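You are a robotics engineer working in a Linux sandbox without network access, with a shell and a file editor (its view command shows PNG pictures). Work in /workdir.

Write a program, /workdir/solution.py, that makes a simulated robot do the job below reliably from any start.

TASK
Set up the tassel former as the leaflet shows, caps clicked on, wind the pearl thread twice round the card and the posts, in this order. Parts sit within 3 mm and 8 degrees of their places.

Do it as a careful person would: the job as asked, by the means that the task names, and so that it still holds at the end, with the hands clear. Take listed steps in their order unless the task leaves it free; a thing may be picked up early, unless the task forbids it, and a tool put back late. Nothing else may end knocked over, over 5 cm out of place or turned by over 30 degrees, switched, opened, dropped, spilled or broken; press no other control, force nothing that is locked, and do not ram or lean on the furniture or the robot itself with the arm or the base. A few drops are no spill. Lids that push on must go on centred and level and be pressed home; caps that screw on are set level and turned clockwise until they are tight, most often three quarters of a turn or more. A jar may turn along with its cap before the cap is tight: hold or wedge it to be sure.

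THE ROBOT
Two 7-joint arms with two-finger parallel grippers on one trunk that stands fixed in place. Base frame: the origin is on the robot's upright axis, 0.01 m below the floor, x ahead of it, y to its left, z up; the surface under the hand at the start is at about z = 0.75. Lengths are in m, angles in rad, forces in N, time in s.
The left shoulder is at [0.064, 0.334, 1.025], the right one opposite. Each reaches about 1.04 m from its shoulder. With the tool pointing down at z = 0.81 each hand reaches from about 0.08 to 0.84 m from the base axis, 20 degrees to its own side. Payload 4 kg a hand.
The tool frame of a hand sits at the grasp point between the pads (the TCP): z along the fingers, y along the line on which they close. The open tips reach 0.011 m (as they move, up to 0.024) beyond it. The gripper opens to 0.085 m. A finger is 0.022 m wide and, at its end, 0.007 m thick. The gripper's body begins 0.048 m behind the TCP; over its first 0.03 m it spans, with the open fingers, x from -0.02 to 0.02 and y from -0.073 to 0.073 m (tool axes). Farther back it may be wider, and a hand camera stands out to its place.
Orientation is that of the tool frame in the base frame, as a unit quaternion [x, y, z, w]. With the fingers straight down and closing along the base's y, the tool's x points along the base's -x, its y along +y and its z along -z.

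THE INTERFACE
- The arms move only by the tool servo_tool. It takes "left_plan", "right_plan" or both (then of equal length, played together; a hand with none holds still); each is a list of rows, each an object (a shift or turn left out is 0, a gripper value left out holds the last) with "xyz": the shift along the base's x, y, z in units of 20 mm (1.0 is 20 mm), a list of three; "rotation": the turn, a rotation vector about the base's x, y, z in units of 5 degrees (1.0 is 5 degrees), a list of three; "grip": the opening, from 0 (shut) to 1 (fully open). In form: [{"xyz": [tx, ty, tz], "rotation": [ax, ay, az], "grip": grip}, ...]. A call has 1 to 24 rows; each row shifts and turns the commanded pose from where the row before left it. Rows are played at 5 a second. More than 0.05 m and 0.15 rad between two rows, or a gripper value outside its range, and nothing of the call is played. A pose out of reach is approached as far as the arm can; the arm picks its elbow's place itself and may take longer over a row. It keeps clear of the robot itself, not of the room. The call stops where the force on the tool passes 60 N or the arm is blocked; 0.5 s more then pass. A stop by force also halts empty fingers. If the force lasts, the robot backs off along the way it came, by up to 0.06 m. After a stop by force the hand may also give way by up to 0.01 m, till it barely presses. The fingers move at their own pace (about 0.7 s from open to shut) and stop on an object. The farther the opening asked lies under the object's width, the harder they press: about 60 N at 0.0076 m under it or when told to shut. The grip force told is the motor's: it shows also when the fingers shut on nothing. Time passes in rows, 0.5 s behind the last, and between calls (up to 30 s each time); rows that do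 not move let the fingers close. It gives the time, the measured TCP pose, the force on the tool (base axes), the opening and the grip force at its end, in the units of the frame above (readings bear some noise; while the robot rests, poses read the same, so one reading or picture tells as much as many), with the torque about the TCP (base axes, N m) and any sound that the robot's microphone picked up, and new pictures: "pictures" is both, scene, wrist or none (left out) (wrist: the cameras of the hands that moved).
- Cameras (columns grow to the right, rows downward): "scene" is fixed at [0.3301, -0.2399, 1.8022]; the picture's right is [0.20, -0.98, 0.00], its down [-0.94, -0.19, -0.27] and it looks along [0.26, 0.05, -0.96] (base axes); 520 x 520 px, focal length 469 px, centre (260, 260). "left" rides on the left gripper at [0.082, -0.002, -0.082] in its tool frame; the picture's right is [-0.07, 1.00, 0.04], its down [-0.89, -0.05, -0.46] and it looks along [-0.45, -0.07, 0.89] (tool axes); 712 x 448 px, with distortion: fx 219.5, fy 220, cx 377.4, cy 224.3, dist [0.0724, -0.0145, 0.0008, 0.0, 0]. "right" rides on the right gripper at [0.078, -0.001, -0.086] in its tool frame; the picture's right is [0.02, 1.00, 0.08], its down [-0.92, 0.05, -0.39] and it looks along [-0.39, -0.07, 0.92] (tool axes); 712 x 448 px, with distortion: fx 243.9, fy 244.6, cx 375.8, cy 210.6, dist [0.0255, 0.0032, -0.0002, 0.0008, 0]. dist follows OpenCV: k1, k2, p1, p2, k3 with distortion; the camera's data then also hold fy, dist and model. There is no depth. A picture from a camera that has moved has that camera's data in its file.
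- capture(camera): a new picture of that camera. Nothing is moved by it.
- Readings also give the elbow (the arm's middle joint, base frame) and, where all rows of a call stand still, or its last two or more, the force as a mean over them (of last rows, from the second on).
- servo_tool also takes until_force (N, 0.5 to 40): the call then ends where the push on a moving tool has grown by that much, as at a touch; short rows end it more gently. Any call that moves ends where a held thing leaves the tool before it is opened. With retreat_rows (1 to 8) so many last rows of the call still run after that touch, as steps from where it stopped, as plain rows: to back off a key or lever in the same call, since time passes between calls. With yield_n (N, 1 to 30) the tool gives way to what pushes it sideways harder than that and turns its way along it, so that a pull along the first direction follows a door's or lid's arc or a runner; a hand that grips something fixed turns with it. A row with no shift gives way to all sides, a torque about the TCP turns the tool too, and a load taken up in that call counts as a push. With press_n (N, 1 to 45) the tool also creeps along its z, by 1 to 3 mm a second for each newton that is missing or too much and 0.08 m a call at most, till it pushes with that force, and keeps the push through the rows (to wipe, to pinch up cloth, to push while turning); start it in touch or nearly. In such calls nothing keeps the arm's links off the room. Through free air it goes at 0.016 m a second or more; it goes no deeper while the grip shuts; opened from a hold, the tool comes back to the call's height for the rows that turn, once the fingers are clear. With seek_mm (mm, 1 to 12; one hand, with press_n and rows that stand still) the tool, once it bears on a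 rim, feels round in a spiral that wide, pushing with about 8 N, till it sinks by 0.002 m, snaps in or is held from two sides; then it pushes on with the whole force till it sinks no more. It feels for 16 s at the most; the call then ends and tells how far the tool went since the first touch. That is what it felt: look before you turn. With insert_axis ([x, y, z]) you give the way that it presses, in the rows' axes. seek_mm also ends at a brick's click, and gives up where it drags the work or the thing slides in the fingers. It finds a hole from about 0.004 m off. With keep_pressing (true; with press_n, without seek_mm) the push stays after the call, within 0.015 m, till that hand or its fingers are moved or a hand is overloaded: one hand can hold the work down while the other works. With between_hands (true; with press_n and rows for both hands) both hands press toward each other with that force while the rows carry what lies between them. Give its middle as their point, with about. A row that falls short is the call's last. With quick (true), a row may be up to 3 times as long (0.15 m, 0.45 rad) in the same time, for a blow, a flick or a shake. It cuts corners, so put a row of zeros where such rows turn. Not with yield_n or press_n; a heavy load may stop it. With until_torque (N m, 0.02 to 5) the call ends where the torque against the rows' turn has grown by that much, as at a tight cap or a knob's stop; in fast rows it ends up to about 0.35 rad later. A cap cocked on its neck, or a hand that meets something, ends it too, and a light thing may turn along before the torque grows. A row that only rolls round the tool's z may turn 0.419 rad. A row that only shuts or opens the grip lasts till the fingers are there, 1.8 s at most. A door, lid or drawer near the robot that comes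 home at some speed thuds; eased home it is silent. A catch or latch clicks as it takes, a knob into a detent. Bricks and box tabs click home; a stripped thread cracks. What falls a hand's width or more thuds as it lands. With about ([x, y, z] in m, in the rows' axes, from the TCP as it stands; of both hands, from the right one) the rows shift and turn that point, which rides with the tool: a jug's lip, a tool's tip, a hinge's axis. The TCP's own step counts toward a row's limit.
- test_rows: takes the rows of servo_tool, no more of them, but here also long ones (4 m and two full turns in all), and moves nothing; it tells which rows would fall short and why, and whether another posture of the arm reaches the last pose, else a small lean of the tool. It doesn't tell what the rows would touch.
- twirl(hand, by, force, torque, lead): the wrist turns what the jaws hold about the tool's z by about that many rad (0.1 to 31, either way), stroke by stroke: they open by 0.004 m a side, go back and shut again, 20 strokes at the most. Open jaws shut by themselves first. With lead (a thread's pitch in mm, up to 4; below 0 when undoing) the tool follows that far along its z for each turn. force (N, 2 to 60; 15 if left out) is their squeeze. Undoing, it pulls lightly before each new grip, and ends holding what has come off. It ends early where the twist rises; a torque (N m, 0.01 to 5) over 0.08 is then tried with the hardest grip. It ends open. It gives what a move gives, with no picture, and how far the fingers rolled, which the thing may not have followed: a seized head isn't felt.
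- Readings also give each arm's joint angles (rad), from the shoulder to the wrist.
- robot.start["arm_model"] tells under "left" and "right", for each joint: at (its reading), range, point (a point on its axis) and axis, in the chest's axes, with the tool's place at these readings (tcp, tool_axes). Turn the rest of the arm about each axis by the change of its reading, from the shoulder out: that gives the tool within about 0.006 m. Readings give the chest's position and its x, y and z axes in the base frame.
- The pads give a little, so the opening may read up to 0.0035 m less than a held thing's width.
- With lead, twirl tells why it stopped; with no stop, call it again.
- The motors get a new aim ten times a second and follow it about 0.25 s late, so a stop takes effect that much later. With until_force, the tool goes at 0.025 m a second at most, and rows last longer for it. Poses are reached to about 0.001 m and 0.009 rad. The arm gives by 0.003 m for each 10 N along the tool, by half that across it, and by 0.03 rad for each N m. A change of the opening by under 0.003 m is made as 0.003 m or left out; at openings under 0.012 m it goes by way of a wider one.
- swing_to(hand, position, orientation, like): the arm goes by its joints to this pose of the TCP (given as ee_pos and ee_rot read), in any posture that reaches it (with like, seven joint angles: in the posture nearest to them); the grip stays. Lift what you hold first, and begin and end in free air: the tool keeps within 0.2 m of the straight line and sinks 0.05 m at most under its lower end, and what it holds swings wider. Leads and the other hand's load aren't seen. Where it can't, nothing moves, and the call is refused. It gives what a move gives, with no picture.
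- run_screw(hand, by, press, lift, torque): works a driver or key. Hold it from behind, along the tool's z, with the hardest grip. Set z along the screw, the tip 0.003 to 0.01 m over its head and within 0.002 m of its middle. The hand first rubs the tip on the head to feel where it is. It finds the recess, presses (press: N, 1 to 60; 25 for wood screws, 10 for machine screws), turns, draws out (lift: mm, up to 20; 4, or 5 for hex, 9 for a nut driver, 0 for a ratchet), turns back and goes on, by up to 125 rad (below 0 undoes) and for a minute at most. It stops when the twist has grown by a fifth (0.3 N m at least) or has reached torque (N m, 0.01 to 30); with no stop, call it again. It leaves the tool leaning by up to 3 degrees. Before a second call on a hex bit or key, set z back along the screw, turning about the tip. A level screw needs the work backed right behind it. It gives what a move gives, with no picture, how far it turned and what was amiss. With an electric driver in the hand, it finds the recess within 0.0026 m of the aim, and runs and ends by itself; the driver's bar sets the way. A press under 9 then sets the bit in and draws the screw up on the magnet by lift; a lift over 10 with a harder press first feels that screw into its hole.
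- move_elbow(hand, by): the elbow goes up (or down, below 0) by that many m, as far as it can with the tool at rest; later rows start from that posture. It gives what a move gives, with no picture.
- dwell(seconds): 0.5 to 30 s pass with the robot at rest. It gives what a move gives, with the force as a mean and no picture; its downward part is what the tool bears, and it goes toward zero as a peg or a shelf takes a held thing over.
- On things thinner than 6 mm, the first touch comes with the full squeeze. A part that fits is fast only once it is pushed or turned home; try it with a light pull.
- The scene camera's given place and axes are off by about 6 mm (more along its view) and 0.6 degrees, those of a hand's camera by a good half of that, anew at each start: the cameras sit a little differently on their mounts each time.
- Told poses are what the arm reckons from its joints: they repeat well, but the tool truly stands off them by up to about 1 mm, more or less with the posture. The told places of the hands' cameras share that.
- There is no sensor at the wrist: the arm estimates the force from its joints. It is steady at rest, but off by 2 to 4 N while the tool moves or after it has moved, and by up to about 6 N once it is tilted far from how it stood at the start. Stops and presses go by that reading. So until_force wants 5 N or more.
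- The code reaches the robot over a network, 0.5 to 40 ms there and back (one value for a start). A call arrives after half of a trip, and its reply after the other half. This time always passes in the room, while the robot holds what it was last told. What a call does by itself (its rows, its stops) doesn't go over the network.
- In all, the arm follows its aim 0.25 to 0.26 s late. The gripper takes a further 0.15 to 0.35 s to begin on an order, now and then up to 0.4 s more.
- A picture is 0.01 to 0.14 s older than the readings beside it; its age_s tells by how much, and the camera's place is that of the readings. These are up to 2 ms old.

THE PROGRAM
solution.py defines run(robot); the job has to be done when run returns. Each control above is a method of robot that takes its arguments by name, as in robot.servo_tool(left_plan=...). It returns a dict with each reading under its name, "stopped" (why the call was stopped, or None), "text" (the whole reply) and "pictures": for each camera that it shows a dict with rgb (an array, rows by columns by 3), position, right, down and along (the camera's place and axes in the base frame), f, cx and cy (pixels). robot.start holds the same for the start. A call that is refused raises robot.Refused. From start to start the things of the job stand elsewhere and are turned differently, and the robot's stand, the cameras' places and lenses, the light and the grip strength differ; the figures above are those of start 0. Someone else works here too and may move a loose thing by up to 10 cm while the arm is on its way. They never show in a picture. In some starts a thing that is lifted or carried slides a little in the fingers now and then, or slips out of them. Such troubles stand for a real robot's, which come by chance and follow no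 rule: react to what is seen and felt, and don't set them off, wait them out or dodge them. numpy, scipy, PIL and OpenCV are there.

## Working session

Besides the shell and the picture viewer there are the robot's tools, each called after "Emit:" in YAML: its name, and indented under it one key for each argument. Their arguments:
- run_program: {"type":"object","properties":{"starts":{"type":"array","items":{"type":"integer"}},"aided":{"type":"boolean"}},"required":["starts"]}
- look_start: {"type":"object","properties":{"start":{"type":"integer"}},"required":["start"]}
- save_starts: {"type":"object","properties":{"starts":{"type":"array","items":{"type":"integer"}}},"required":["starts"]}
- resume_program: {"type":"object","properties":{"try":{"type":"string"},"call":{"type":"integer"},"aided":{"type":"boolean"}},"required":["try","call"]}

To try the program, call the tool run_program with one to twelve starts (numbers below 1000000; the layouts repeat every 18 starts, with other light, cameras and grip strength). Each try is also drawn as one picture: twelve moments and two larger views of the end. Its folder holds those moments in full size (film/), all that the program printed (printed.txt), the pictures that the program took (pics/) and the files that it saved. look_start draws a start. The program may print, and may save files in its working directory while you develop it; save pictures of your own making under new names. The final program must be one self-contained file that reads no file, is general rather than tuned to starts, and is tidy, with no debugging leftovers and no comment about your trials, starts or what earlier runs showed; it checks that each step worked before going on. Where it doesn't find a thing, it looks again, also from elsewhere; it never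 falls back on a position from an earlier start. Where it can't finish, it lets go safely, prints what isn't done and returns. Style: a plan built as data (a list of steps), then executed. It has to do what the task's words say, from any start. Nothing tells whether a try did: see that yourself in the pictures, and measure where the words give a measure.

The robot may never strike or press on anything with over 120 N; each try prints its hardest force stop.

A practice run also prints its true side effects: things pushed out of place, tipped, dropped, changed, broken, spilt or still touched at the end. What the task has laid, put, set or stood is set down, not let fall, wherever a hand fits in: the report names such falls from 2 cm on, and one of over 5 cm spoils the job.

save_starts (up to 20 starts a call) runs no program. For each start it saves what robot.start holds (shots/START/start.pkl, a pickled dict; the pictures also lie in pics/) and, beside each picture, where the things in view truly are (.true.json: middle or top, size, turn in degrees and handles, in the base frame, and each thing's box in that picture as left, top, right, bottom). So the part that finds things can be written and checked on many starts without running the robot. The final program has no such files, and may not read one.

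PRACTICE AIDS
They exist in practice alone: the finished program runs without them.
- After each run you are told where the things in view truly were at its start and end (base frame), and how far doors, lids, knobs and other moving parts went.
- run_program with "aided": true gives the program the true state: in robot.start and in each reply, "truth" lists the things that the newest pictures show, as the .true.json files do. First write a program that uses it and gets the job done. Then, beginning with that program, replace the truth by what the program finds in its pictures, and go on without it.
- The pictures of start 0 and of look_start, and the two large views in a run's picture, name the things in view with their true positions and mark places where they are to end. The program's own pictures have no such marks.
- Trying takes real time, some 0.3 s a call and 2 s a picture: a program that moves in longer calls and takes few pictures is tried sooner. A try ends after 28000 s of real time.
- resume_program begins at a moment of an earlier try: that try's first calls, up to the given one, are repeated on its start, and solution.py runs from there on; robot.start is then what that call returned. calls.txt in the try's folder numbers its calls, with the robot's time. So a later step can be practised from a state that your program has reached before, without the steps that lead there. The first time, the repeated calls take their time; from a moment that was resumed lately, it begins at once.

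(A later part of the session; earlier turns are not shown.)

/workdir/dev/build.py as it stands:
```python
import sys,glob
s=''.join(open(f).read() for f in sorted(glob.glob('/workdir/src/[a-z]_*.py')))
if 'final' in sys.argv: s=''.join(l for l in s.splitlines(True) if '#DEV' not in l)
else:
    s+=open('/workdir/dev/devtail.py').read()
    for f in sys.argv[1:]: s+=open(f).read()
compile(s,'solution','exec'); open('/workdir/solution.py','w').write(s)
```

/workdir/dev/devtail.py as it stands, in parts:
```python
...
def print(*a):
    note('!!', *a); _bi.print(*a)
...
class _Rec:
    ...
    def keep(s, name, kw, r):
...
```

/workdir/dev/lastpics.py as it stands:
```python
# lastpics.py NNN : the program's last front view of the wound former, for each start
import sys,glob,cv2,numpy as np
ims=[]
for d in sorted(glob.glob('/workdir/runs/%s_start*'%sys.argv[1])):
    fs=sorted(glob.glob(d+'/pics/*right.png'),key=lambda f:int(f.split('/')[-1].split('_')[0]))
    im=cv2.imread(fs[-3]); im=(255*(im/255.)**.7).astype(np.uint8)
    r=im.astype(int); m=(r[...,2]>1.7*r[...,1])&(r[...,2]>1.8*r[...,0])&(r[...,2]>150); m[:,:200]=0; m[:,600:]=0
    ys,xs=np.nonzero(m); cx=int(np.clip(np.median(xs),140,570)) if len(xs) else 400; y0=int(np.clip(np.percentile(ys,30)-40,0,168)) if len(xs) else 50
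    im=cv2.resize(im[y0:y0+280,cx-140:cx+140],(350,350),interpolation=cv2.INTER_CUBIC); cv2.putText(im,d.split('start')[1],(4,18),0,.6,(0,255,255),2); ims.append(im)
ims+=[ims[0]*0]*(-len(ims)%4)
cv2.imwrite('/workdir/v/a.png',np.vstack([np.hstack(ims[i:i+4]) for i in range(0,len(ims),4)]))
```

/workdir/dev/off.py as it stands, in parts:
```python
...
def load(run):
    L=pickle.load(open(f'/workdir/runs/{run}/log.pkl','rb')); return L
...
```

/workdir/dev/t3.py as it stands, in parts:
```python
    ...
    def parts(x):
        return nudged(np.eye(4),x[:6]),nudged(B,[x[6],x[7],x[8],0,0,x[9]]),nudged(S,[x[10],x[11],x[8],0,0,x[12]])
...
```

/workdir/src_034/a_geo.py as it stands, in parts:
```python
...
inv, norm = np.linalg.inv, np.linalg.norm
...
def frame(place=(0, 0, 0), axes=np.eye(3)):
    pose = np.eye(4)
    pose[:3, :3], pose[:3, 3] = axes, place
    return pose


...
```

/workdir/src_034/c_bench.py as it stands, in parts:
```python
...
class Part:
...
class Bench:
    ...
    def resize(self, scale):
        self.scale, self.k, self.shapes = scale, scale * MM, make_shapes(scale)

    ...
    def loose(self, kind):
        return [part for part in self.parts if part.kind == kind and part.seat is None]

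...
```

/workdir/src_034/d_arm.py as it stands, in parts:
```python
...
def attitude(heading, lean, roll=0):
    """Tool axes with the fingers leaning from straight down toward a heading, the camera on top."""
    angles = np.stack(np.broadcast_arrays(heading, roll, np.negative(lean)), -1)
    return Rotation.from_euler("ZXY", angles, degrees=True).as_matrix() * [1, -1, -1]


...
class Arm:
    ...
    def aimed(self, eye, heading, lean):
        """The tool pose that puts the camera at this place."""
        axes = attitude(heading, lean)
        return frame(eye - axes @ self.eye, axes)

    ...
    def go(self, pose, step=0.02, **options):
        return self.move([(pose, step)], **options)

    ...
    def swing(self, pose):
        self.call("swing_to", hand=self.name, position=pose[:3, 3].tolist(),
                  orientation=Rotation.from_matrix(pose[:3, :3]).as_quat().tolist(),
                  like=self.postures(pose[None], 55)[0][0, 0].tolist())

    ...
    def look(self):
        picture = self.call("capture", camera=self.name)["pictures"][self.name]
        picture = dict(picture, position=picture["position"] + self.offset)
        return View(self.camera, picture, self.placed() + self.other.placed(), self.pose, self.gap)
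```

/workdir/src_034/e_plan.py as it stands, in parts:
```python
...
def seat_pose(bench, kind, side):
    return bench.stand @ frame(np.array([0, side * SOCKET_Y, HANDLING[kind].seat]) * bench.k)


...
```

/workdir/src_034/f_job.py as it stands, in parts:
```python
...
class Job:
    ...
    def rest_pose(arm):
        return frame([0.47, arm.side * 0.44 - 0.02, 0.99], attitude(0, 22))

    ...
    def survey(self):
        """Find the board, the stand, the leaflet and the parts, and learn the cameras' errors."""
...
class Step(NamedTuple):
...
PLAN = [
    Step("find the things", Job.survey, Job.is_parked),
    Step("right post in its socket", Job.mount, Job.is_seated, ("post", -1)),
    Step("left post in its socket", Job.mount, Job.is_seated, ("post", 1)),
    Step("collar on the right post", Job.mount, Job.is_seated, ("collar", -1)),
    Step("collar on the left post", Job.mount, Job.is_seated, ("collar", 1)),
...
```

View /workdir/v/a.png

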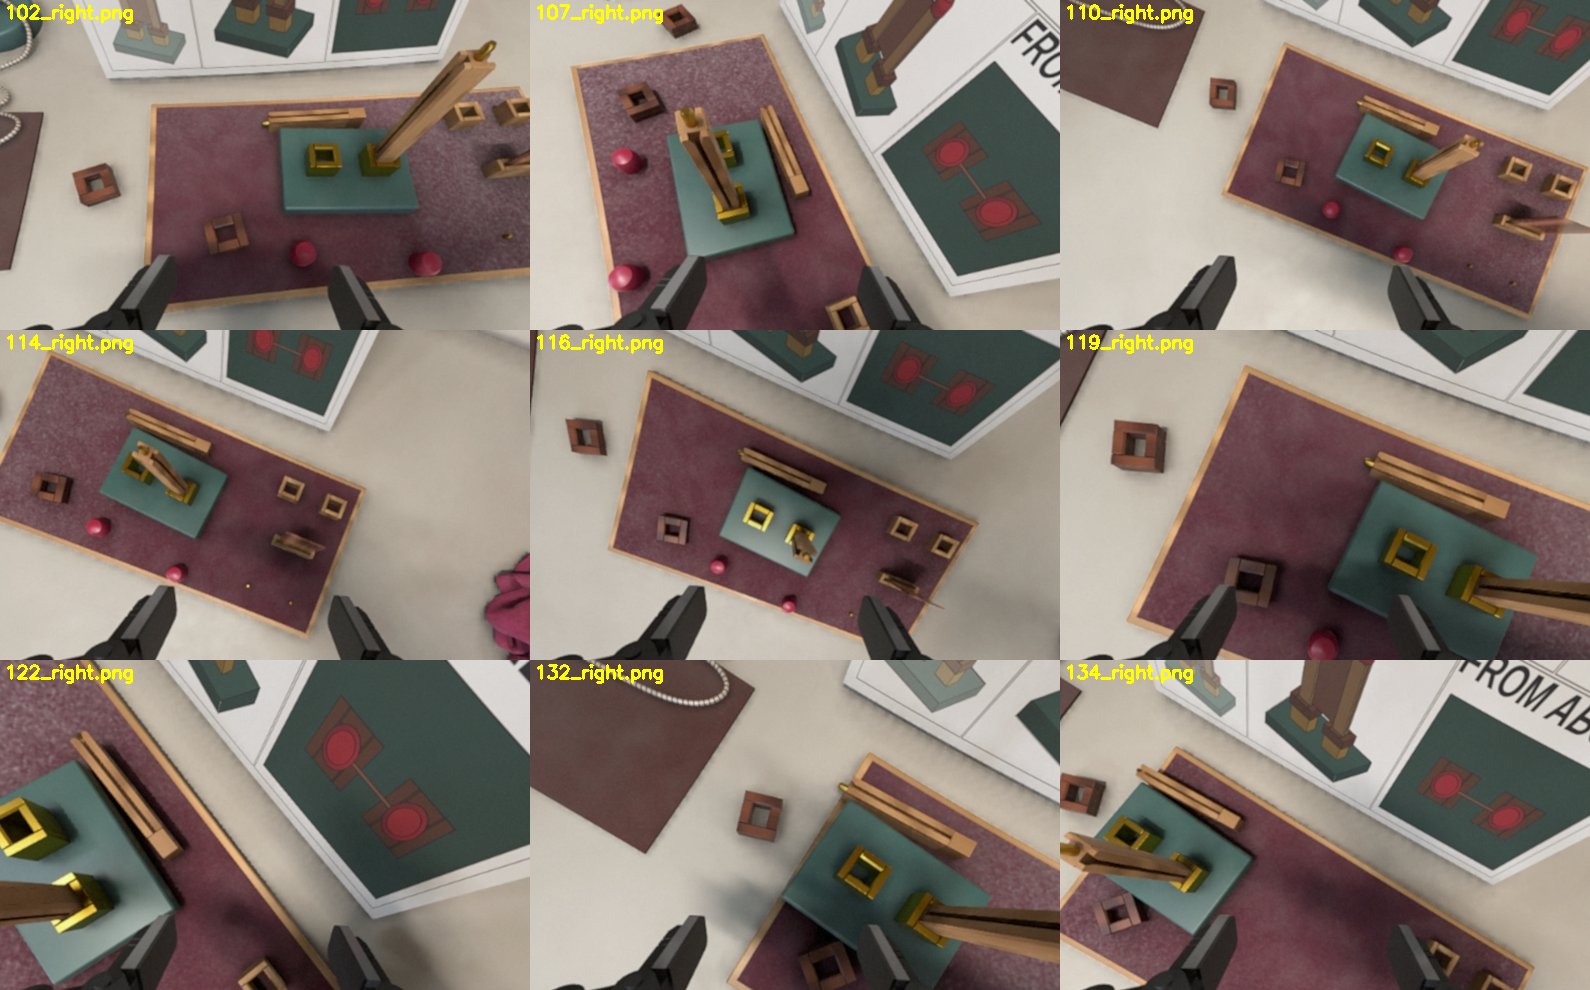

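```bash
cd /workdir/dev; python3 build.py
```

```text
(no output)
```

Emit:
run_program:
  starts: [3004,3006]
  aided: true

```text
start 3004: the program ran to its end; ended at 804 s after 337 calls; force stops 0; side effects: none; picture: runs/035_start3004/film.png
truly, at the start (base frame, m): grooved post middle [0.688, -0.286, 0.805], turned 90.0 degrees; post collar middle [0.638, 0.111, 0.745], turned 19.0 degrees; grooved post middle [0.668, -0.36, 0.805], turned 99.0 degrees; post collar middle [0.573, -0.012, 0.755], turned -80.0 degrees; laminate former card middle [0.619, -0.317, 0.786], turned -90.0 degrees; red post cap middle [0.529, -0.19, 0.757], turned 109.0 degrees; red post cap middle [0.549, -0.08, 0.757], turned 136.0 degrees; pearl thread middle [0.75, 0.294, 0.743]; card top [0.633, -0.108, 0.822], turned 86.0 degrees; maroon winding board middle [0.623, -0.16, 0.753], turned -90.0 degrees; winding stand middle [0.631, -0.136, 0.766], turned -94.0 degrees
truly, at the end (base frame, m): grooved post middle [0.629, -0.163, 0.82], turned 85.0 degrees; post collar middle [0.633, -0.109, 0.788], turned -95.0 degrees; grooved post middle [0.633, -0.109, 0.82], turned 86.0 degrees; post collar middle [0.629, -0.163, 0.788], turned -95.0 degrees; laminate former card middle [0.631, -0.136, 0.831], turned -94.0 degrees; red post cap middle [0.629, -0.163, 0.878], turned 134.0 degrees; pearl thread middle [0.707, -0.023, 0.774]; card top [0.633, -0.108, 0.822], turned 86.0 degrees; teal end bead middle [0.604, -0.237, 0.757], turned -107.0 degrees; pink kurti middle [0.637, -0.698, 0.771], its own corners (two of the hem, then the upper outer ends) [[0.631, -0.619, 0.741], [0.64, -0.691, 0.741], [0.539, -0.748, 0.741], [0.713, -0.643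, 0.741]], the middle of its top edge [0.614, -0.783, 0.745], 20% lying open; maroon winding board middle [0.623, -0.16, 0.753], turned -90.0 degrees; winding stand middle [0.631, -0.136, 0.766], turned -94.0 degrees
collar on the left post: the fingers did not get the collar properly
The former is set up and the thread is wound twice round it.

start 3006: the program ran to its end; ended at 781 s after 327 calls; force stops 0; side effects: none; picture: runs/035_start3006/film.png
truly, at the start (base frame, m): grooved post middle [0.647, -0.35, 0.815], turned 81.0 degrees; post collar middle [0.522, -0.25, 0.764], turned 148.0 degrees; grooved post middle [0.676, -0.425, 0.815], turned 94.0 degrees; post collar middle [0.496, -0.068, 0.764], turned -169.0 degrees; laminate former card middle [0.606, -0.401, 0.796], turned -86.0 degrees; red post cap middle [0.508, -0.388, 0.767], turned 145.0 degrees; red post cap middle [0.648, -0.517, 0.758], turned 19.0 degrees; pearl thread middle [0.758, 0.2, 0.753]; card top [0.619, -0.221, 0.831], turned 92.0 degrees; winding stand middle [0.62, -0.249, 0.776], turned -88.0 degrees; maroon winding board middle [0.598, -0.245, 0.763], turned -86.0 degrees; yellow thumb nut middle [0.728, -0.395, 1.406], turned 87.0 degrees
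truly, at the end (base frame, m): grooved post middle [0.622, -0.276, 0.83], turned 92.0 degrees; post collar middle [0.622, -0.276, 0.798], turned 92.0 degrees; grooved post middle [0.62, -0.222, 0.83], turned 92.0 degrees; post collar middle [0.62, -0.222, 0.798], turned 92.0 degrees; laminate former card middle [0.62, -0.249, 0.84], turned -88.0 degrees; red post cap middle [0.62, -0.222, 0.887], turned -175.0 degrees; red post cap middle [0.622, -0.276, 0.887], turned 101.0 degrees; pearl thread middle [0.67, -0.133, 0.782]; card top [0.62, -0.221, 0.831], turned 92.0 degrees; teal end bead middle [0.56, -0.346, 0.767], turned -168.0 degrees; winding stand middle [0.621, -0.249, 0.776], turned -88.0 degrees; maroon winding board middle [0.599, -0.245, 0.763], turned -86.0 degrees; pink kurti middle [0.605, -0.777, 0.781], its own corners (two of the hem, then the upper outer ends) [[0.605, -0.697, 0.751], [0.609, -0.77, 0.751], [0.504, -0.82, 0.751], [0.685, -0.726, 0.751]], the middle of its top edge [0.578, -0.859, 0.755], 20% lying open; former leaflet middle [0.853, -0.283, 0.882], turned -93.0 degrees
The former is set up and the thread is wound twice round it.
```

```bash
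cd /workdir/runs; sed -n '/== left post/,/== collar on the left/p' 035_start3004/log.txt | cut -c1-220 | head -70; echo; sed -n '/== cap clicked on the right/,$p' 035_start3006/log.txt | cut -c1-220 | head -50
```

```text
#60 == left post in its socket
#64 inspect post [0.90] <0.1 -1.0 -0.4 y0 t0/0>
#64  plan True right 0.27 [9.4 30.0 0.03] 30.0 30.8 0
#66  over <0.2 -0.9 -0.4 y0 t0/0> [0.49]
#68  gap 16.8 16.8
#72 watch [-0.09 0.16 0.23] [-49.8 56.1 0.14] 0.55
#73  register <0.9 -0.8 -1.6 y-1 t0/0> [0.45 0.64]
#73  held [0.33 0.21 -0.42] [0.43 -0.71 0.21] <1.2 -1.2 -0.4 y0 t1/0> [0.42 0.75]
#75  lower [0 0] 6 left 18.4 entry 18.6 [-0.27 0.86] [-2.1 1.00 -0.20]
#79  register <0.7 -1.1 -1.5 y-1 t0/0> [0.45 0.64]
#79  held [0.10 0.30 0.18] [-0.27 0.17 0.05] <1.1 -1.4 -0.4 y0 t1/1> [0.36 0.75]
#81  lower [0 0] 6 left 1.24 entry 18.6 [-0.16 0.28] [-1.00 1.60 1.20]
#89  register <0.8 -0.7 -1.6 y-0 t0/0> [0.70 0.68]
#89  SEATED post <0.5 -0.7 -0.8 y1 t0/0> [-0.39 0.34 0.33] [0.74]
#89 == collar on the right post
#95 inspect collar [0.76] <0.6 0.0 -2.0 y0 t1/0>
#95  plan True right 1.14 [10.1 40.0 -0.10] 39.2 48.7 0
#97  over <0.4 -0.3 -1.8 y0 t1/0> [0.76]
#99  gap 34.9 34.7
#103 watch [-0.09 0.16 0.23] [-50.0 56.3 0.17] 0.30
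#104  register <0.4 -0.5 -1.6 y-1 t0/0> [0.33 0.53]
#104  held [-0.14 0.42 0.15] [-0.11 -1.21 0.12] <0.1 -0.6 -1.7 y-1 t1/0> [0.81 0.29]
#106  lower [0 0] 6 left 80.9 entry 85.8 [0.56 0.31] [-2.3 0.00 1.00]
#110  register <0.7 -0.3 -1.5 y-1 t0/0> [0.33 0.53]
#110  held [0.15 -0.00 0.36] [-0.15 -0.04 -0.02] <1.3 -1.6 -1.7 y0 t0/0> [0.80 0.29]
#113  lower [0 0] 6 left -0.03 entry 85.8 [0.75 0.62] [-3.3 -0.10 4.1]
#120  register <1.0 -0.8 -1.6 y-0 t0/0> [0.70 0.57]
#120  SEATED collar <0.4 -0.8 -1.1 y-1 t1/0> [0.54 0.73 0.33] [0.44]
#120 == collar on the left post

#192 == cap clicked on the right post
#198 inspect cap [0.89 0.85 0.80 0.81 0.77] <0.2 -0.1 -1.8 y0 t2/0>
#198  plan True right 0.99 [-3.9 20.0 -0.00] 18.4 36.2 0
#200  over <0.3 0.1 -0.5 y0 t2/0> [0.70]
#202  gap 21.8 22.2
#206 watch [-0.09 0.16 0.27] [-49.9 49.9 0.14] 0.44
#207  register <-0.1 -0.4 -0.9 y0 t0/0> [0.64 0.63]
#207  held [-0.52 0.03 1.39] [0.17 -2.7 -0.22] <0.5 -0.3 -1.9 y0 t3/2> [0.72 0.39]
#209  lower [0 0] 6 left 0.59 entry 8.3 [0.26 0.03] [1.30 1.30 3.1]
#214    heard/stop snap None
#214  press True [2.2 0.05 0.52] [0.10 -0.20 29.1] None
#224  register <-0.1 0.2 -0.9 y0 t0/0> [0.60 0.61]
#224  SEATED cap <0.0 -0.3 -1.8 y-0 t1/0> [0.11 0.10 0.26] [0.91]
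#224 == cap clicked on the left post
#232 inspect cap [0.96 0.83 0.77 0.77 0.76] <0.2 -0.0 -1.2 y-0 t1/0>
#232  plan True right 1.01 [38.8 15.0 0.00] 16.4 36.2 0
#234  over <0.6 0.2 -0.4 y-0 t1/0> [0.76]
#236  gap 21.1 22.2
#241 watch [-0.06 0.17 0.25] [-49.4 50.1 -0.15] 0.45
#242  register <0.2 -0.0 -0.9 y0 t0/0> [0.45 0.65]
#242  held [-0.74 0.23 0.84] [-0.18 -0.35 0.10] <0.4 -0.2 -1.7 y-0 t0/2> [0.66 0.45]
#244  lower [0 0] 6 left 1.59 entry 8.3 [0.69 -0.16] [1.00 1.30 1.60]
#249    heard/stop snap None
#249  press True [1.70 0.87 0.82] [-0.30 0.00 28.7] None
#259  register <0.2 -0.6 -0.9 y-0 t0/0> [0.64 0.62]
#259  SEATED cap <0.6 -0.8 -2.0 y0 t0/0> [0.31 0.16 0.06] [0.94]
#259 == thread wound twice round the finished former
#264 inspect bead [0.98] <1.1 -0.2 -1.4 y0 t87/0>
#264  plan False left 2.5 [59.4 20.0 0.00] 20.0 30.7 0
#266  over <1.1 -0.1 -1.4 y0 t87/0> [0.79]
#268  gap 17.2 16.7
#281 inspect bead [0.86] <0.1 -0.9 0.3 y0 t89/0>
#281  plan True right 0.76 [-26.0 20.0 0.00] 20.0 30.7 0
#283  over <0.1 -0.9 0.3 y0 t89/0> [0.85]
#285  gap 17.9 16.7
#288  register <0.4 0.7 -0.6 y-1 t0/0> [0.54]
#289  wind 39.2 17.9 [2.8 -0.20 0.20]
#290  wind -47.1 17.9 [0.90 -0.20 1.40]
#291  wind -124.1 17.9 [1.40 -1.00 -0.60]
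#292  wind -241.5 17.9 [1.00 -1.40 0.60]
#293  wind -317.7 17.9 [1.40 0.30 -0.10]
#294  wind -403.8 17.9 [3.0 -0.10 -1.20]
#295  wind -480.2 17.9 [2.5 -1.40 0.30]
#296  wind -597.3 17.9 [2.0 -1.10 0.80]
#297  wind -674.3 17.9 [1.90 0.20 0.10]
#298  wind -760.7 17.5 [3.5 0.20 0.50]
#299  wind -806.7 17.5 [2.5 -0.10 2.0]
#299  lay 104 0.96 [-0.03 -0.10 0.03] [45.0 38.0 -0.00]
#308 inspect bead [-0.37] <31.3 6.5 -0.9 y0 t93/67>
#308  search [0.93 0.87] <0.2 -0.5 -0.4 y-0 t91/67>
```

```bash
cd /workdir/dev; cat drop.py; echo ------; cat multi.py; echo ------; cat mkdrop.py | head -30; python3 - <<'E'
import pickle
R=pickle.load(open('/workdir/runs/035_start3004/rec.pkl','rb'))
print(R[0][2].keys()); print(R[0][2]['arm_model']['left']['point'][:2],R[0][2]['arm_model']['right']['point'][:2]); print(R[5][2].keys())
E
grep -n -B1 -A1 capture ../runs/034_start3006/calls.txt | grep capture | tail -75 | awk '{printf "%s ",$1}'; ls ../runs/034_start3006/pics | grep png | tail -60 | tr '\n' ' '
```

```text
_DROPS = {(0.0088, -0.6943, 1.0642): ('card', 0, 0.05, (-10, 150, 50), (55, 20, 25)), (0.1929, 0.0607, 2.138): ('card', 0, 0.05, (0, 150, 50), (90, 20, -25)), (0.3131, -0.0207, 1.8048): ('card', 0, 0.05, (0, 150, 50), (110, 20, -25)), (0.4297, -0.2023, 1.7403): ('card', 0, 0.05, (0, 150, 50), (60, 20, -25))}
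_call = Arm.call
def _call2(arm, control, **kw):
    if 'drop' not in _S: _S['drop'] = _DROPS.get(tuple(round(float(x), 4) for x in arm.robot.start['pictures']['scene']['position'])); _S['way'] = 0
    d, rows = _S['drop'], kw.get(arm.name + '_plan')
    if d and rows and arm.part and arm.part.kind == d[0] and 'until_force' not in kw and sum(p.kind == d[0] and p.seat is not None for p in _S['job'].bench.parts) == d[1]:
        for i, row in enumerate(rows):
            _S['way'] += norm(row.get('xyz', [0])) * 0.02
            if _S['way'] > d[2]:
                _S['drop'] = None; _call(arm, control, **{arm.name + '_plan': rows[:i + 1]})
                if len(d) == 4: arm.go(nudged(arm.pose, np.r_[0, 0, 0, d[3]] * DEG))
                if len(d) > 4:
                    b = _S['job'].bench; axes = attitude(*d[4])
                    _S['job'].travel(arm, frame(carry(b.board, np.array(d[3]) * b.k) - axes @ arm.hold[:3, 3], axes))
                print('TEST: fingers opened on purpose at', arm.pose[:3, 3].round(3)); arm.grip(arm.width + 0.014)
                return _call(arm, control, **{arm.name + '_plan': [{'grip': max(arm.width - 0.004, 0) / FULLY_OPEN}]})
    return _call(arm, control, **kw)
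Arm.call = _call2
------
import sys,pickle
from PIL import Image, ImageDraw
# multi.py out cols scale crop tag[:k],... dirs...
out,cols,sc,crop,tags=sys.argv[1],int(sys.argv[2]),float(sys.argv[3]),sys.argv[4],sys.argv[5].split(',')
ims=[]
for log in sys.argv[6:]:
    L=pickle.load(open(log+'/log.pkl','rb'))
    for t in tags:
        t,k=(t.split(':')+['0'])[:2]; c=[d for d in L if d['tag']==t]
        if len(c)<=int(k) or not c: continue
        im=Image.fromarray(c[int(k)]['rgb'])
        if crop!='-': im=im.crop(tuple(map(int,crop.split(','))))
        im=im.resize((int(im.width*sc),int(im.height*sc)),Image.BICUBIC if sc>1 else Image.LANCZOS)
        ImageDraw.Draw(im).text((3,3),f"{log[5:]} {t}",fill=(0,255,255)); ims.append(im)
w=max(i.width for i in ims);h=max(i.height for i in ims)
M=Image.new('RGB',(w*cols,h*((len(ims)+cols-1)//cols)))
for k,i in enumerate(ims): M.paste(i,((k%cols)*w,(k//cols)*h))
M.save(out)
------
import pickle,sys
T=eval(sys.argv[1])
key=lambda s:tuple(round(float(x),4) for x in pickle.load(open(f'/workdir/shots/{s}/start.pkl','rb'))['pictures']['scene']['position'])
open('drop.py','w').write('''
_DROPS = %r
_call = Arm.call
def _call2(arm, control, **kw):
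    if 'drop' not in _S: _S['drop'] = _DROPS.get(tuple(round(float(x), 4) for x in arm.robot.start['pictures']['scene']['position'])); _S['way'] = 0
    d, rows = _S['drop'], kw.get(arm.name + '_plan')
    if d and rows and arm.part and arm.part.kind == d[0] and 'until_force' not in kw and sum(p.kind == d[0] and p.seat is not None for p in _S['job'].bench.parts) == d[1]:
        for i, row in enumerate(rows):
            _S['way'] += norm(row.get('xyz', [0])) * 0.02
            if _S['way'] > d[2]:
                _S['drop'] = None; _call(arm, control, **{arm.name + '_plan': rows[:i + 1]})
                if len(d) == 4: arm.go(nudged(arm.pose, np.r_[0, 0, 0, d[3]] * DEG))
                if len(d) > 4:
                    b = _S['job'].bench; axes = attitude(*d[4])
                    _S['job'].travel(arm, frame(carry(b.board, np.array(d[3]) * b.k) - axes @ arm.hold[:3, 3], axes))
                print('TEST: fingers opened on purpose at', arm.pose[:3, 3].round(3)); arm.grip(arm.width + 0.014)
                return _call(arm, control, **{arm.name + '_plan': [{'grip': max(arm.width - 0.004, 0) / FULLY_OPEN}]})
    return _call(arm, control, **kw)
Arm.call = _call2
''' % {key(s):v for s,v in T.items()})
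dict_keys(['stopped', 'text', 'clock', 'left_ee_pos', 'left_ee_rot', 'left_ft_force', 'left_wrist_torque', 'left_finger_gap', 'left_grasp_force', 'left_joint angles', 'left_elbow', 'right_ee_pos', 'right_ee_rot', 'right_ft_force', 'right_wrist_torque', 'right_finger_gap', 'right_grasp_force', 'right_joint angles', 'right_elbow', 'chest position', 'chest axes', 'truth', 'pictures', 'arm_model'])
[[0.06, 0.33, -0.1284], [0.0604, 0.3354, 0.0]] [[0.06, -0.33, -0.1284], [0.0565, -0.3341, 0.0]]
dict_keys(['stopped', 'text', 'taken', 'truth', 'pictures'])
80:80 81:81 88:88 92:92 95:95 98:98 100:100 107:107 108:108 113:113 114:114 125:125 130:130 133:133 135:135 137:137 145:145 146:146 154:154 157:157 159:159 161:161 164:164 166:166 173:173 174:174 183:183 187:187 190:190 194:194 196:196 198:198 205:205 209:209 211:211 213:213 216:216 218:218 224:224 225:225 238:238 242:242 244:244 246:246 248:248 250:250 252:252 254:254 256:256 260:260 262:262 264:264 266:266 268:268 272:272 274:274 276:276 278:278 280:280 284:284 286:286 288:288 290:290 292:292 296:296 298:298 300:300 302:302 304:304 308:308 310:310 312:312 314:314 316:316 320:320 165_right.png 174_left.png 175_right.png 184_right.png 188_right.png 190_right.png 192_right.png 195_right.png 198_right.png 205_left.png 206_right.png 216_right.png 221_right.png 224_right.png 228_right.png 230_right.png 233_right.png 240_right.png 244_right.png 247_right.png 249_right.png 252_right.png 254_right.png 261_left.png 262_right.png 275_right.png 280_right.png 282_right.png 284_right.png 286_right.png 288_right.png 290_right.png 292_right.png 295_right.png 299_right.png 301_right.png 303_right.png 305_right.png 308_right.png 312_right.png 314_right.png 316_right.png 318_right.png 321_right.png 325_right.png 327_right.png 329_right.png 331_right.png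 333_right.png 338_right.png 340_right.png 342_right.png 344_right.png 346_right.png 351_right.png 353_right.png 355_right.png 357_right.png 359_right.png 363_right.png 
```

```bash
cd /workdir/dev; python3 lastpics.py 034
```

```text
(no output)
```

View /workdir/v/a.png

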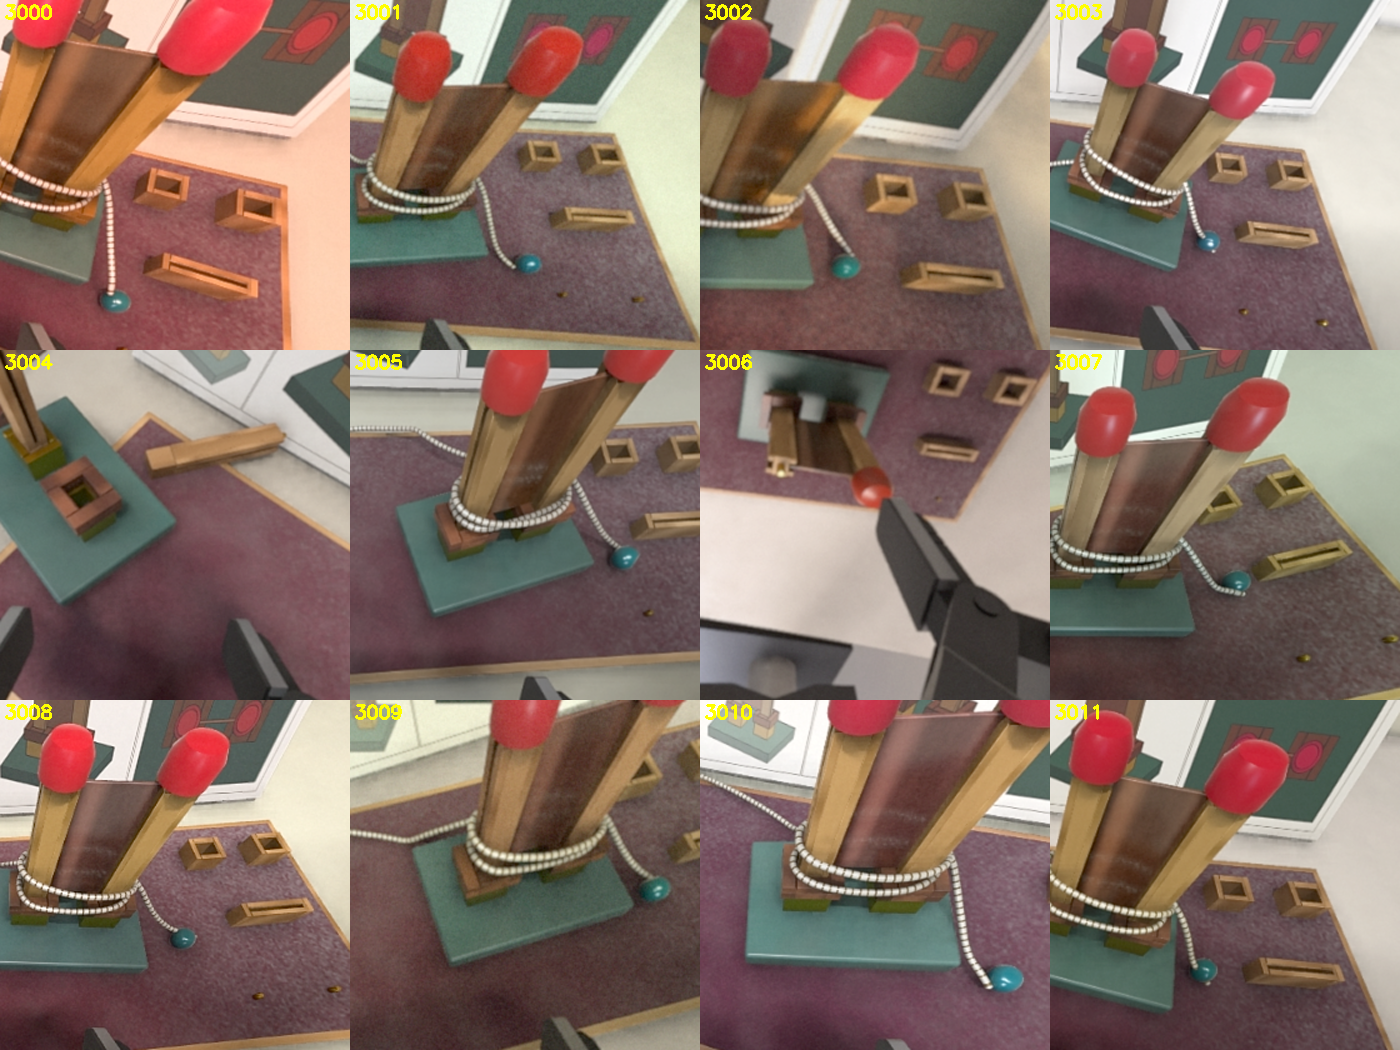

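```bash
cd /workdir/dev; cat > resume.py <<'E'

_MODEL = {'left': {'point': [[0.06, 0.33, -0.1284], [0.0604, 0.3354, 0.0]]}, 'right': {'point': [[0.06, -0.33, -0.1284], [0.0565, -0.3341, 0.0]]}}
def _recinit(s, robot):
    s.r = robot; s.Refused = robot.Refused
    st = dict(robot.dwell(seconds=0.5)); st.setdefault('arm_model', _MODEL)
    st['pictures'] = {c: robot.capture(camera=c)['pictures'][c] for c in ('left', 'right')}
    st.setdefault('chest position', [0, 0, 1.0247]); st.setdefault('chest axes', np.eye(3).tolist())
    s.start = s.keep('start', {}, st)
_Rec.__init__ = _recinit
def _survey(job):
    job.survey(); b = job.bench
    for step in PLAN_ALL[1:_DONE + 1]:
        kind, side = step.arguments; seat = seat_pose(b, kind, side)
        b.parts = [p for p in b.parts if not (p.kind == kind and p.seat is None and (kind == 'card' or norm((p.place - seat[:3, 3])[:2]) < 0.03))]
        p = Part(kind, b.shapes[kind], seat); p.seat = side; b.parts.append(p)
        if kind == 'cap': job.clicked.add(side)
    for kind in ('post', 'collar'):
        if sum(p.kind == kind and p.seat is not None for p in b.parts) == 2: b.parts = [p for p in b.parts if p not in b.loose(kind)]
    kind = PLAN_ALL[_DONE + 1].arguments[0]
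    b.parts = [p for p in b.parts if p not in b.loose(kind)]; job.lost_at = b.stand[:3, 3]
PLAN_ALL = PLAN[:]
def _set(done, steps=1):
    global _DONE
    _DONE = done
    PLAN[:] = [PLAN_ALL[0]._replace(do=_survey)] + PLAN_ALL[done + 1:done + 1 + steps] + PLAN_ALL[-1:]
E
echo "_set(1)" > /tmp/s1.py; echo "_set(6)" > /tmp/s6.py; python3 build.py resume.py /tmp/s1.py
```

```text
(no output)
```

Emit:
resume_program:
  try: "034_start3004"
  call: 94
  aided: true

```text
start 3004: the program ran to its end; ended at 580 s after 141 calls; force stops 0; side effects: none; picture: runs/036_start3004/film.png
truly, at the start (base frame, m): grooved post middle [0.688, -0.286, 0.805], turned 90.0 degrees; post collar middle [0.638, 0.111, 0.745], turned 19.0 degrees; grooved post middle [0.668, -0.36, 0.805], turned 99.0 degrees; post collar middle [0.573, -0.012, 0.755], turned -80.0 degrees; laminate former card middle [0.619, -0.317, 0.786], turned -90.0 degrees; red post cap middle [0.529, -0.19, 0.757], turned 109.0 degrees; red post cap middle [0.549, -0.08, 0.757], turned 136.0 degrees; pearl thread middle [0.75, 0.294, 0.743]; card top [0.633, -0.108, 0.822], turned 86.0 degrees; maroon winding board middle [0.623, -0.16, 0.753], turned -90.0 degrees; winding stand middle [0.631, -0.136, 0.766], turned -94.0 degrees
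truly, at the end (base frame, m): grooved post middle [0.63, -0.034, 0.82], turned 86.0 degrees; post collar middle [0.638, 0.111, 0.745], turned 19.0 degrees; grooved post middle [0.633, 0.021, 0.82], turned -94.0 degrees; post collar middle [0.562, 0.005, 0.755], turned -36.0 degrees; laminate former card middle [0.619, -0.317, 0.786], turned -90.0 degrees; red post cap middle [0.529, -0.19, 0.757], turned 109.0 degrees; red post cap middle [0.549, -0.08, 0.757], turned 136.0 degrees; pearl thread middle [0.75, 0.294, 0.743]; card top [0.633, 0.021, 0.822], turned 87.0 degrees; teal end bead middle [0.677, 0.366, 0.749], turned 47.0 degrees; pink kurti middle [0.637, -0.698, 0.771], its own corners (two of the hem, then the upper outer ends) [[0.631, -0.619, 0.741], [0.64, -0.691, 0.741], [0.539, -0.748, 0.741], [0.713, -0.643, 0.741]], the middle of its top edge [0.614, -0.783, 0.745], 20% lying open; maroon winding board middle [0.623, -0.16, 0.753], turned -90.0 degrees
left post in its socket: the fingers met something on their way to the post
left post in its socket: the stand is not where it was
left post in its socket: the stand is not where it was
The former is set up and the thread is wound twice round it.
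```

```bash
cd /workdir/dev; ls ../runs | tail -3; cut -c1-200 ../runs/036*/log.txt | head -40; python3 build.py resume.py /tmp/s6.py
```

```text
035_start3004
035_start3006
036_start3004
#0 == find the things
#23 stand <0.3 -0.3 -1.8 y-0 t0/0> scale 0.93 [1.08 0.22 -1.45]
#23 survey post [0.48 0.21 0.32 0.19 0.06] <-0.0 -0.6 -15.1 y1 t0/0>
#23 survey post [0.21 0.17 0.19 0.06 -0.04] None
#23 survey cap [0.96 0.88 0.87 0.81] <-0.5 -0.2 -1.0 y-0 t4/0>
#23 survey cap [0.88 0.81] <0.7 -0.6 -1.2 y-0 t1/0>
#23 survey collar [0.86 0.78 0.75 0.63 0.22] <0.2 0.1 -1.4 y-0 t1/0>
#23 survey collar [0.78 0.63 0.22 0.19 0.19] <0.2 -0.2 -1.5 y1 t0/0>
#36 offset [1.50 1.78 -2.5]
#36 survey bead [0.96 0.88 -0.05 -0.13] <0.9 -1.7 -2.6 y-0 t92/0>
#37 == left post in its socket
#43 hunt post [1.09 1.09 0.53 0.16 -0.03 -0.08] <0.7 -0.6 -1.2 y-82 t90/90>
#48 inspect post [0.61 1.14] <0.1 -0.8 -0.6 y81 t90/90>
#48  push right [76.3 -36.6 9.8] [-0.08 10.0] [0.19 142.0 0.00] 12.0
#51  touch [-0.10 0.03 0.32] [-0.70 0.20 1.20]
#52  pushed [0.50 140.4 0.72] [-0.10 -5.1 0.80]
#58 inspect post [0.58 1.07] <0.9 0.1 -1.3 y79 t90/90>
#58  plan True left 4.8 [88.1 -20.0 -1.34] 70.3 27.1 0
#61  over <1.2 0.2 -1.3 y79 t90/90> [0.85]
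#62 !! left post in its socket: the fingers met something on their way to the post
#72  register <0.3 -132.7 -1.7 y-0 t0/0> [-0.32 -0.46]
#72 !! left post in its socket: the stand is not where it was
#78  register <0.8 -13.0 -1.7 y-0 t0/0> [0.08 0.07]
#78 !! left post in its socket: the stand is not where it was
#83  register <1.5 -0.7 -1.7 y-0 t0/0> [0.70 0.65]
#83  SEATED post <4.0 57.2 -0.1 y-1 t2/0> [-0.30 2.2 1.22] [-0.52]
#87 inspect post [0.55 1.09] <0.6 -0.6 -0.7 y-90 t90/90>
#87  push right [86.3 -41.5 9.7] [90.0 35.0] [-0.01 179.0 0.00] 9.0
#90  touch [-0.06 -0.37 0.84] [1.30 0.00 0.90]
#91  pushed [0.94 124.2 3.3] [1.00 -1.30 1.10]
#98 inspect post [0.48 1.10] <0.5 0.3 -2.1 y12 t96/95>
#98  plan True left 4.6 [85.1 -20.0 -1.72] 75.5 27.1 0
#101  over <0.0 -0.5 7.9 y12 t96/95> [0.60]
#103  gap 13.2 13.1
#117 watch [-0.18 -0.03 0.27] [6.3 50.1 -0.04] 0.85
#118  register <1.6 0.8 -1.7 y-1 t0/0> [0.11 0.59]
#118  held [6.1 -0.28 9.1] [0.07 0.12 -0.05] <1.7 0.9 -1.7 y-0 t0/0> [0.80 0.62]
#121  register <1.8 1.0 -1.8 y-1 t0/0> [0.17 0.62]
#121  held [-0.36 -0.41 -0.46] [0.11 -0.46 0.12] <1.5 1.2 -1.6 y0 t0/0> [0.78 0.58]
#123  lower [0 0] 6 left -0.16 entry 18.7 [0.26 0.76] [1.10 0.60 2.9]
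```

Emit:
resume_program:
  try: "034_start3006"
  call: 321
  aided: true

```text
start 3006: the program ran to its end; ended at 1004 s after 57 calls; force stops 0; side effects: none; picture: runs/037_start3006/film.png
truly, at the start (base frame, m): grooved post middle [0.647, -0.35, 0.815], turned 81.0 degrees; post collar middle [0.522, -0.25, 0.764], turned 148.0 degrees; grooved post middle [0.676, -0.425, 0.815], turned 94.0 degrees; post collar middle [0.496, -0.068, 0.764], turned -169.0 degrees; laminate former card middle [0.606, -0.401, 0.796], turned -86.0 degrees; red post cap middle [0.508, -0.388, 0.767], turned 145.0 degrees; red post cap middle [0.648, -0.517, 0.758], turned 19.0 degrees; pearl thread middle [0.758, 0.2, 0.753]; card top [0.619, -0.221, 0.831], turned 92.0 degrees; winding stand middle [0.62, -0.249, 0.776], turned -88.0 degrees; maroon winding board middle [0.598, -0.245, 0.763], turned -86.0 degrees; yellow thumb nut middle [0.728, -0.395, 1.406], turned 87.0 degrees
truly, at the end (base frame, m): grooved post middle [0.621, -0.276, 0.83], turned 92.0 degrees; post collar middle [0.622, -0.276, 0.798], turned 92.0 degrees; grooved post middle [0.619, -0.221, 0.83], turned 92.0 degrees; post collar middle [0.62, -0.221, 0.798], turned 93.0 degrees; laminate former card middle [0.621, -0.249, 0.84], turned -88.0 degrees; red post cap middle [0.596, -0.224, 0.784], turned 47.0 degrees; red post cap middle [0.621, -0.276, 0.887], turned 86.0 degrees; pearl thread middle [0.758, 0.2, 0.753]; card top [0.619, -0.221, 0.831], turned 92.0 degrees; teal end bead middle [0.759, 0.327, 0.759], turned 110.0 degrees; reel holder middle [0.816, 0.067, 0.773], turned -121.0 degrees; winding stand middle [0.62, -0.249, 0.776], turned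 -88.0 degrees; maroon winding board middle [0.598, -0.245, 0.763], turned -86.0 degrees
find the things: the board with the stand is not to be seen
find the things: the board with the stand is not to be seen
find the things: the board with the stand is not to be seen
find the things: the board with the stand is not to be seen
find the things: the board with the stand is not to be seen
find the things: the board with the stand is not to be seen
Not done: find the things; cap clicked on the left post
```

```bash
cd /workdir/dev; ls ../runs | tail -3; cut -c1-200 ../runs/037*/log.txt | head -30
```

```text
035_start3006
036_start3004
037_start3006
#0 == find the things
#9 !! find the things: the board with the stand is not to be seen
#18 !! find the things: the board with the stand is not to be seen
#27 !! find the things: the board with the stand is not to be seen
#36 !! find the things: the board with the stand is not to be seen
#45 !! find the things: the board with the stand is not to be seen
#54 !! find the things: the board with the stand is not to be seen
#54 !! Not done: find the things; cap clicked on the left post
#54 END clock 1003.6 cpu 75.2 wall 903.7
```

```bash
cd /workdir/dev; ls ../runs/036_start3004/film ../runs/034_start3004/film; python3 - <<'E'
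import cv2,glob
fs=sorted(glob.glob('/workdir/runs/034_start3004/film/*')); print([cv2.imread(f).shape for f in fs if f.endswith('png')][:2])
E
```

```text
../runs/034_start3004/film:
00_0s.png
01_36s.png
02_93s.png
03_140s.png
04_178s.png
05_226s.png
06_290s.png
07_366s.png
08_456s.png
09_650s.png
10_809s.png
11_996s.png

../runs/036_start3004/film:
00_0s.png
01_31s.png
02_56s.png
03_107s.png
04_140s.png
05_166s.png
06_215s.png
07_255s.png
08_351s.png
09_416s.png
10_522s.png
11_580s.png
[(400, 640, 3), (400, 640, 3)]
```

View /workdir/runs/036_start3004/film.png

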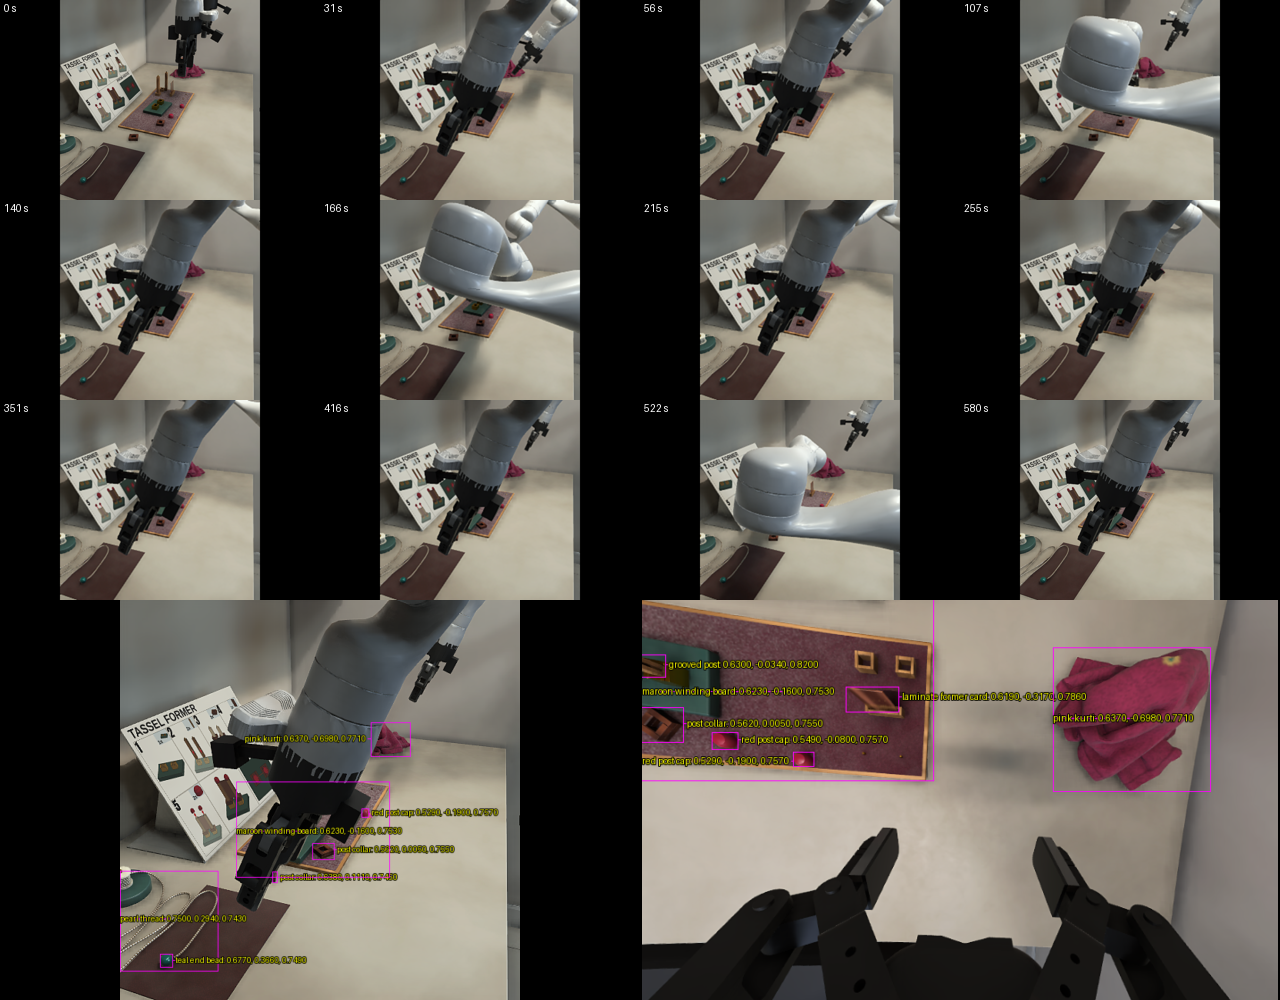

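```bash
cd /workdir/dev; python3 - <<'E'
import cv2,numpy as np
g=lambda im:(255*(im/255.)**.5).astype(np.uint8)
a=g(cv2.imread('/workdir/runs/036_start3004/film/00_0s.png'))[0:170,300:470]
b=g(cv2.imread('/workdir/runs/036_start3004/film.png'))[700:920,190:410]
c=g(cv2.imread('/workdir/runs/036_start3004/film.png'))[610:720,380:490]
d=g(cv2.imread('/workdir/start0/pics/000_scene.png'))
cv2.imwrite('/workdir/v/a.png',np.vstack([np.hstack([cv2.resize(x,(600,600),interpolation=cv2.INTER_CUBIC) for x in r]) for r in ((a,b),(c,d))]))
E
```

```text
(no output)
```

View /workdir/v/a.png

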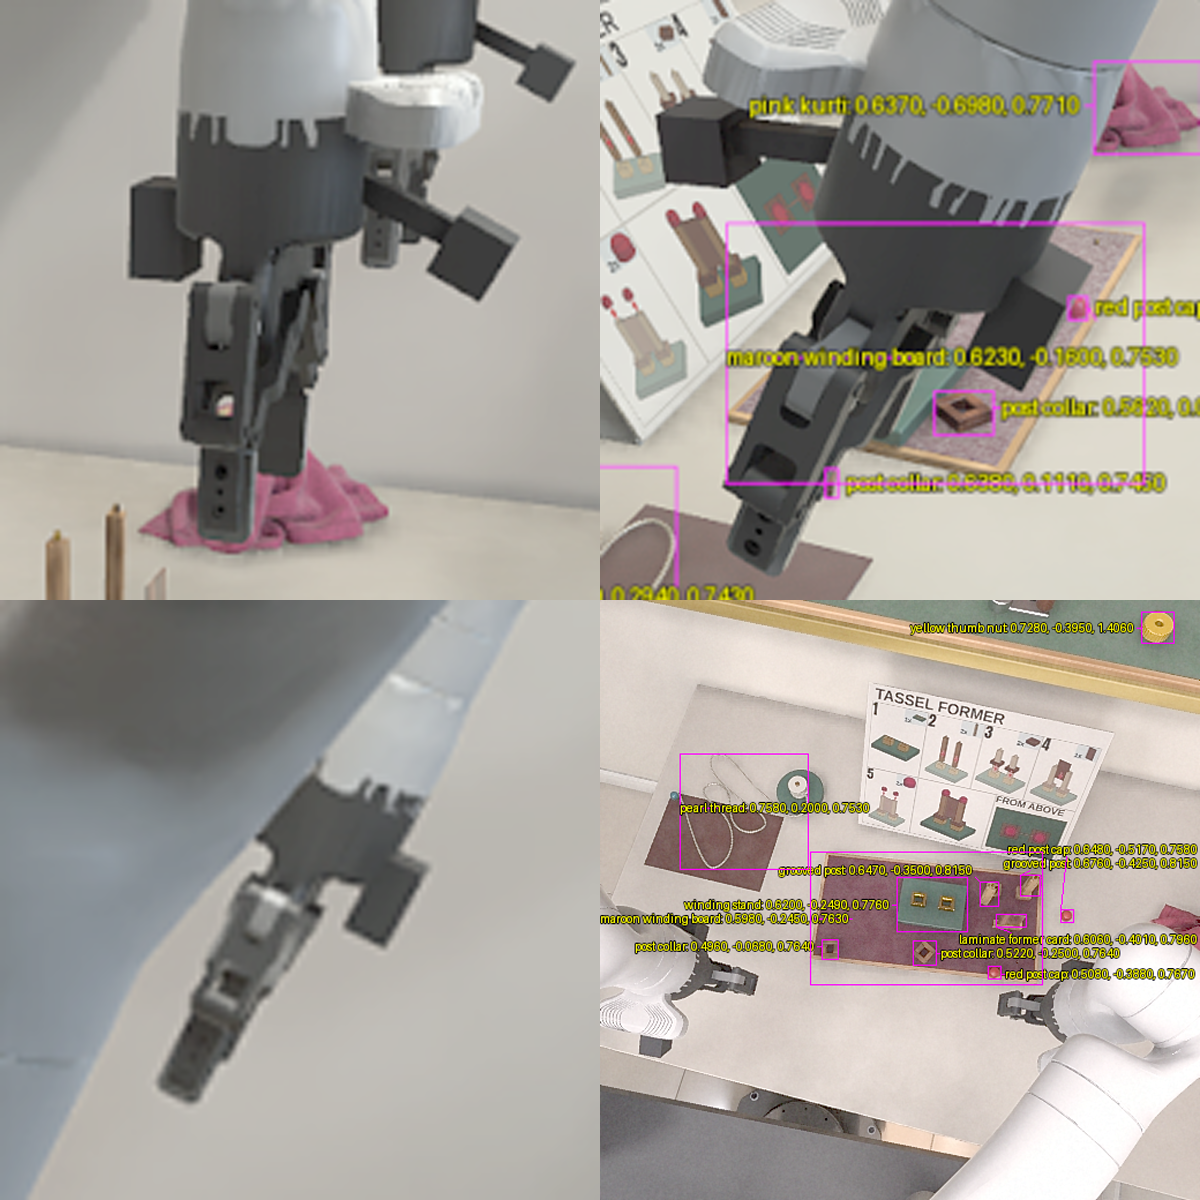

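```bash
cd /workdir/dev; cat > /tmp/meas.py <<'E'

def _meas(job):
    V = []
    for arm in (job.left, job.right): arm.swing(job.rest_pose(arm))
    for obj, cam in ((job.right, job.left), (job.left, job.right)):
        place = np.array([0.52, 0.12 * obj.side, 0.95])
        obj.go(frame(place, attitude(0, 10)), 0.03)
        cam.go(cam.aimed(place + [-0.04, 0.24 * cam.side, 0.2], -60 * cam.side, 62), 0.03)
        for h, l in ((0, 10), (30 * obj.side, 10), (60 * obj.side, 0), (85 * obj.side, 0), (-80 * obj.side, 5)):
            with contextlib.suppress(Trouble): obj.go(frame(place, attitude(h, l)), 0.03)
            v = cam.look(); V.append((cam.name, v.rgb, v.pose, vars(v.camera), obj.pose, obj.gap, obj.eye))
        cam.swing(job.rest_pose(cam)); obj.swing(job.rest_pose(obj))
    _pk.dump(V, open('meas.pkl', 'wb'))
PLAN[:] = [Step('m', _meas, lambda j: True)]
E
python3 build.py /tmp/meas.py
```

```text
(no output)
```

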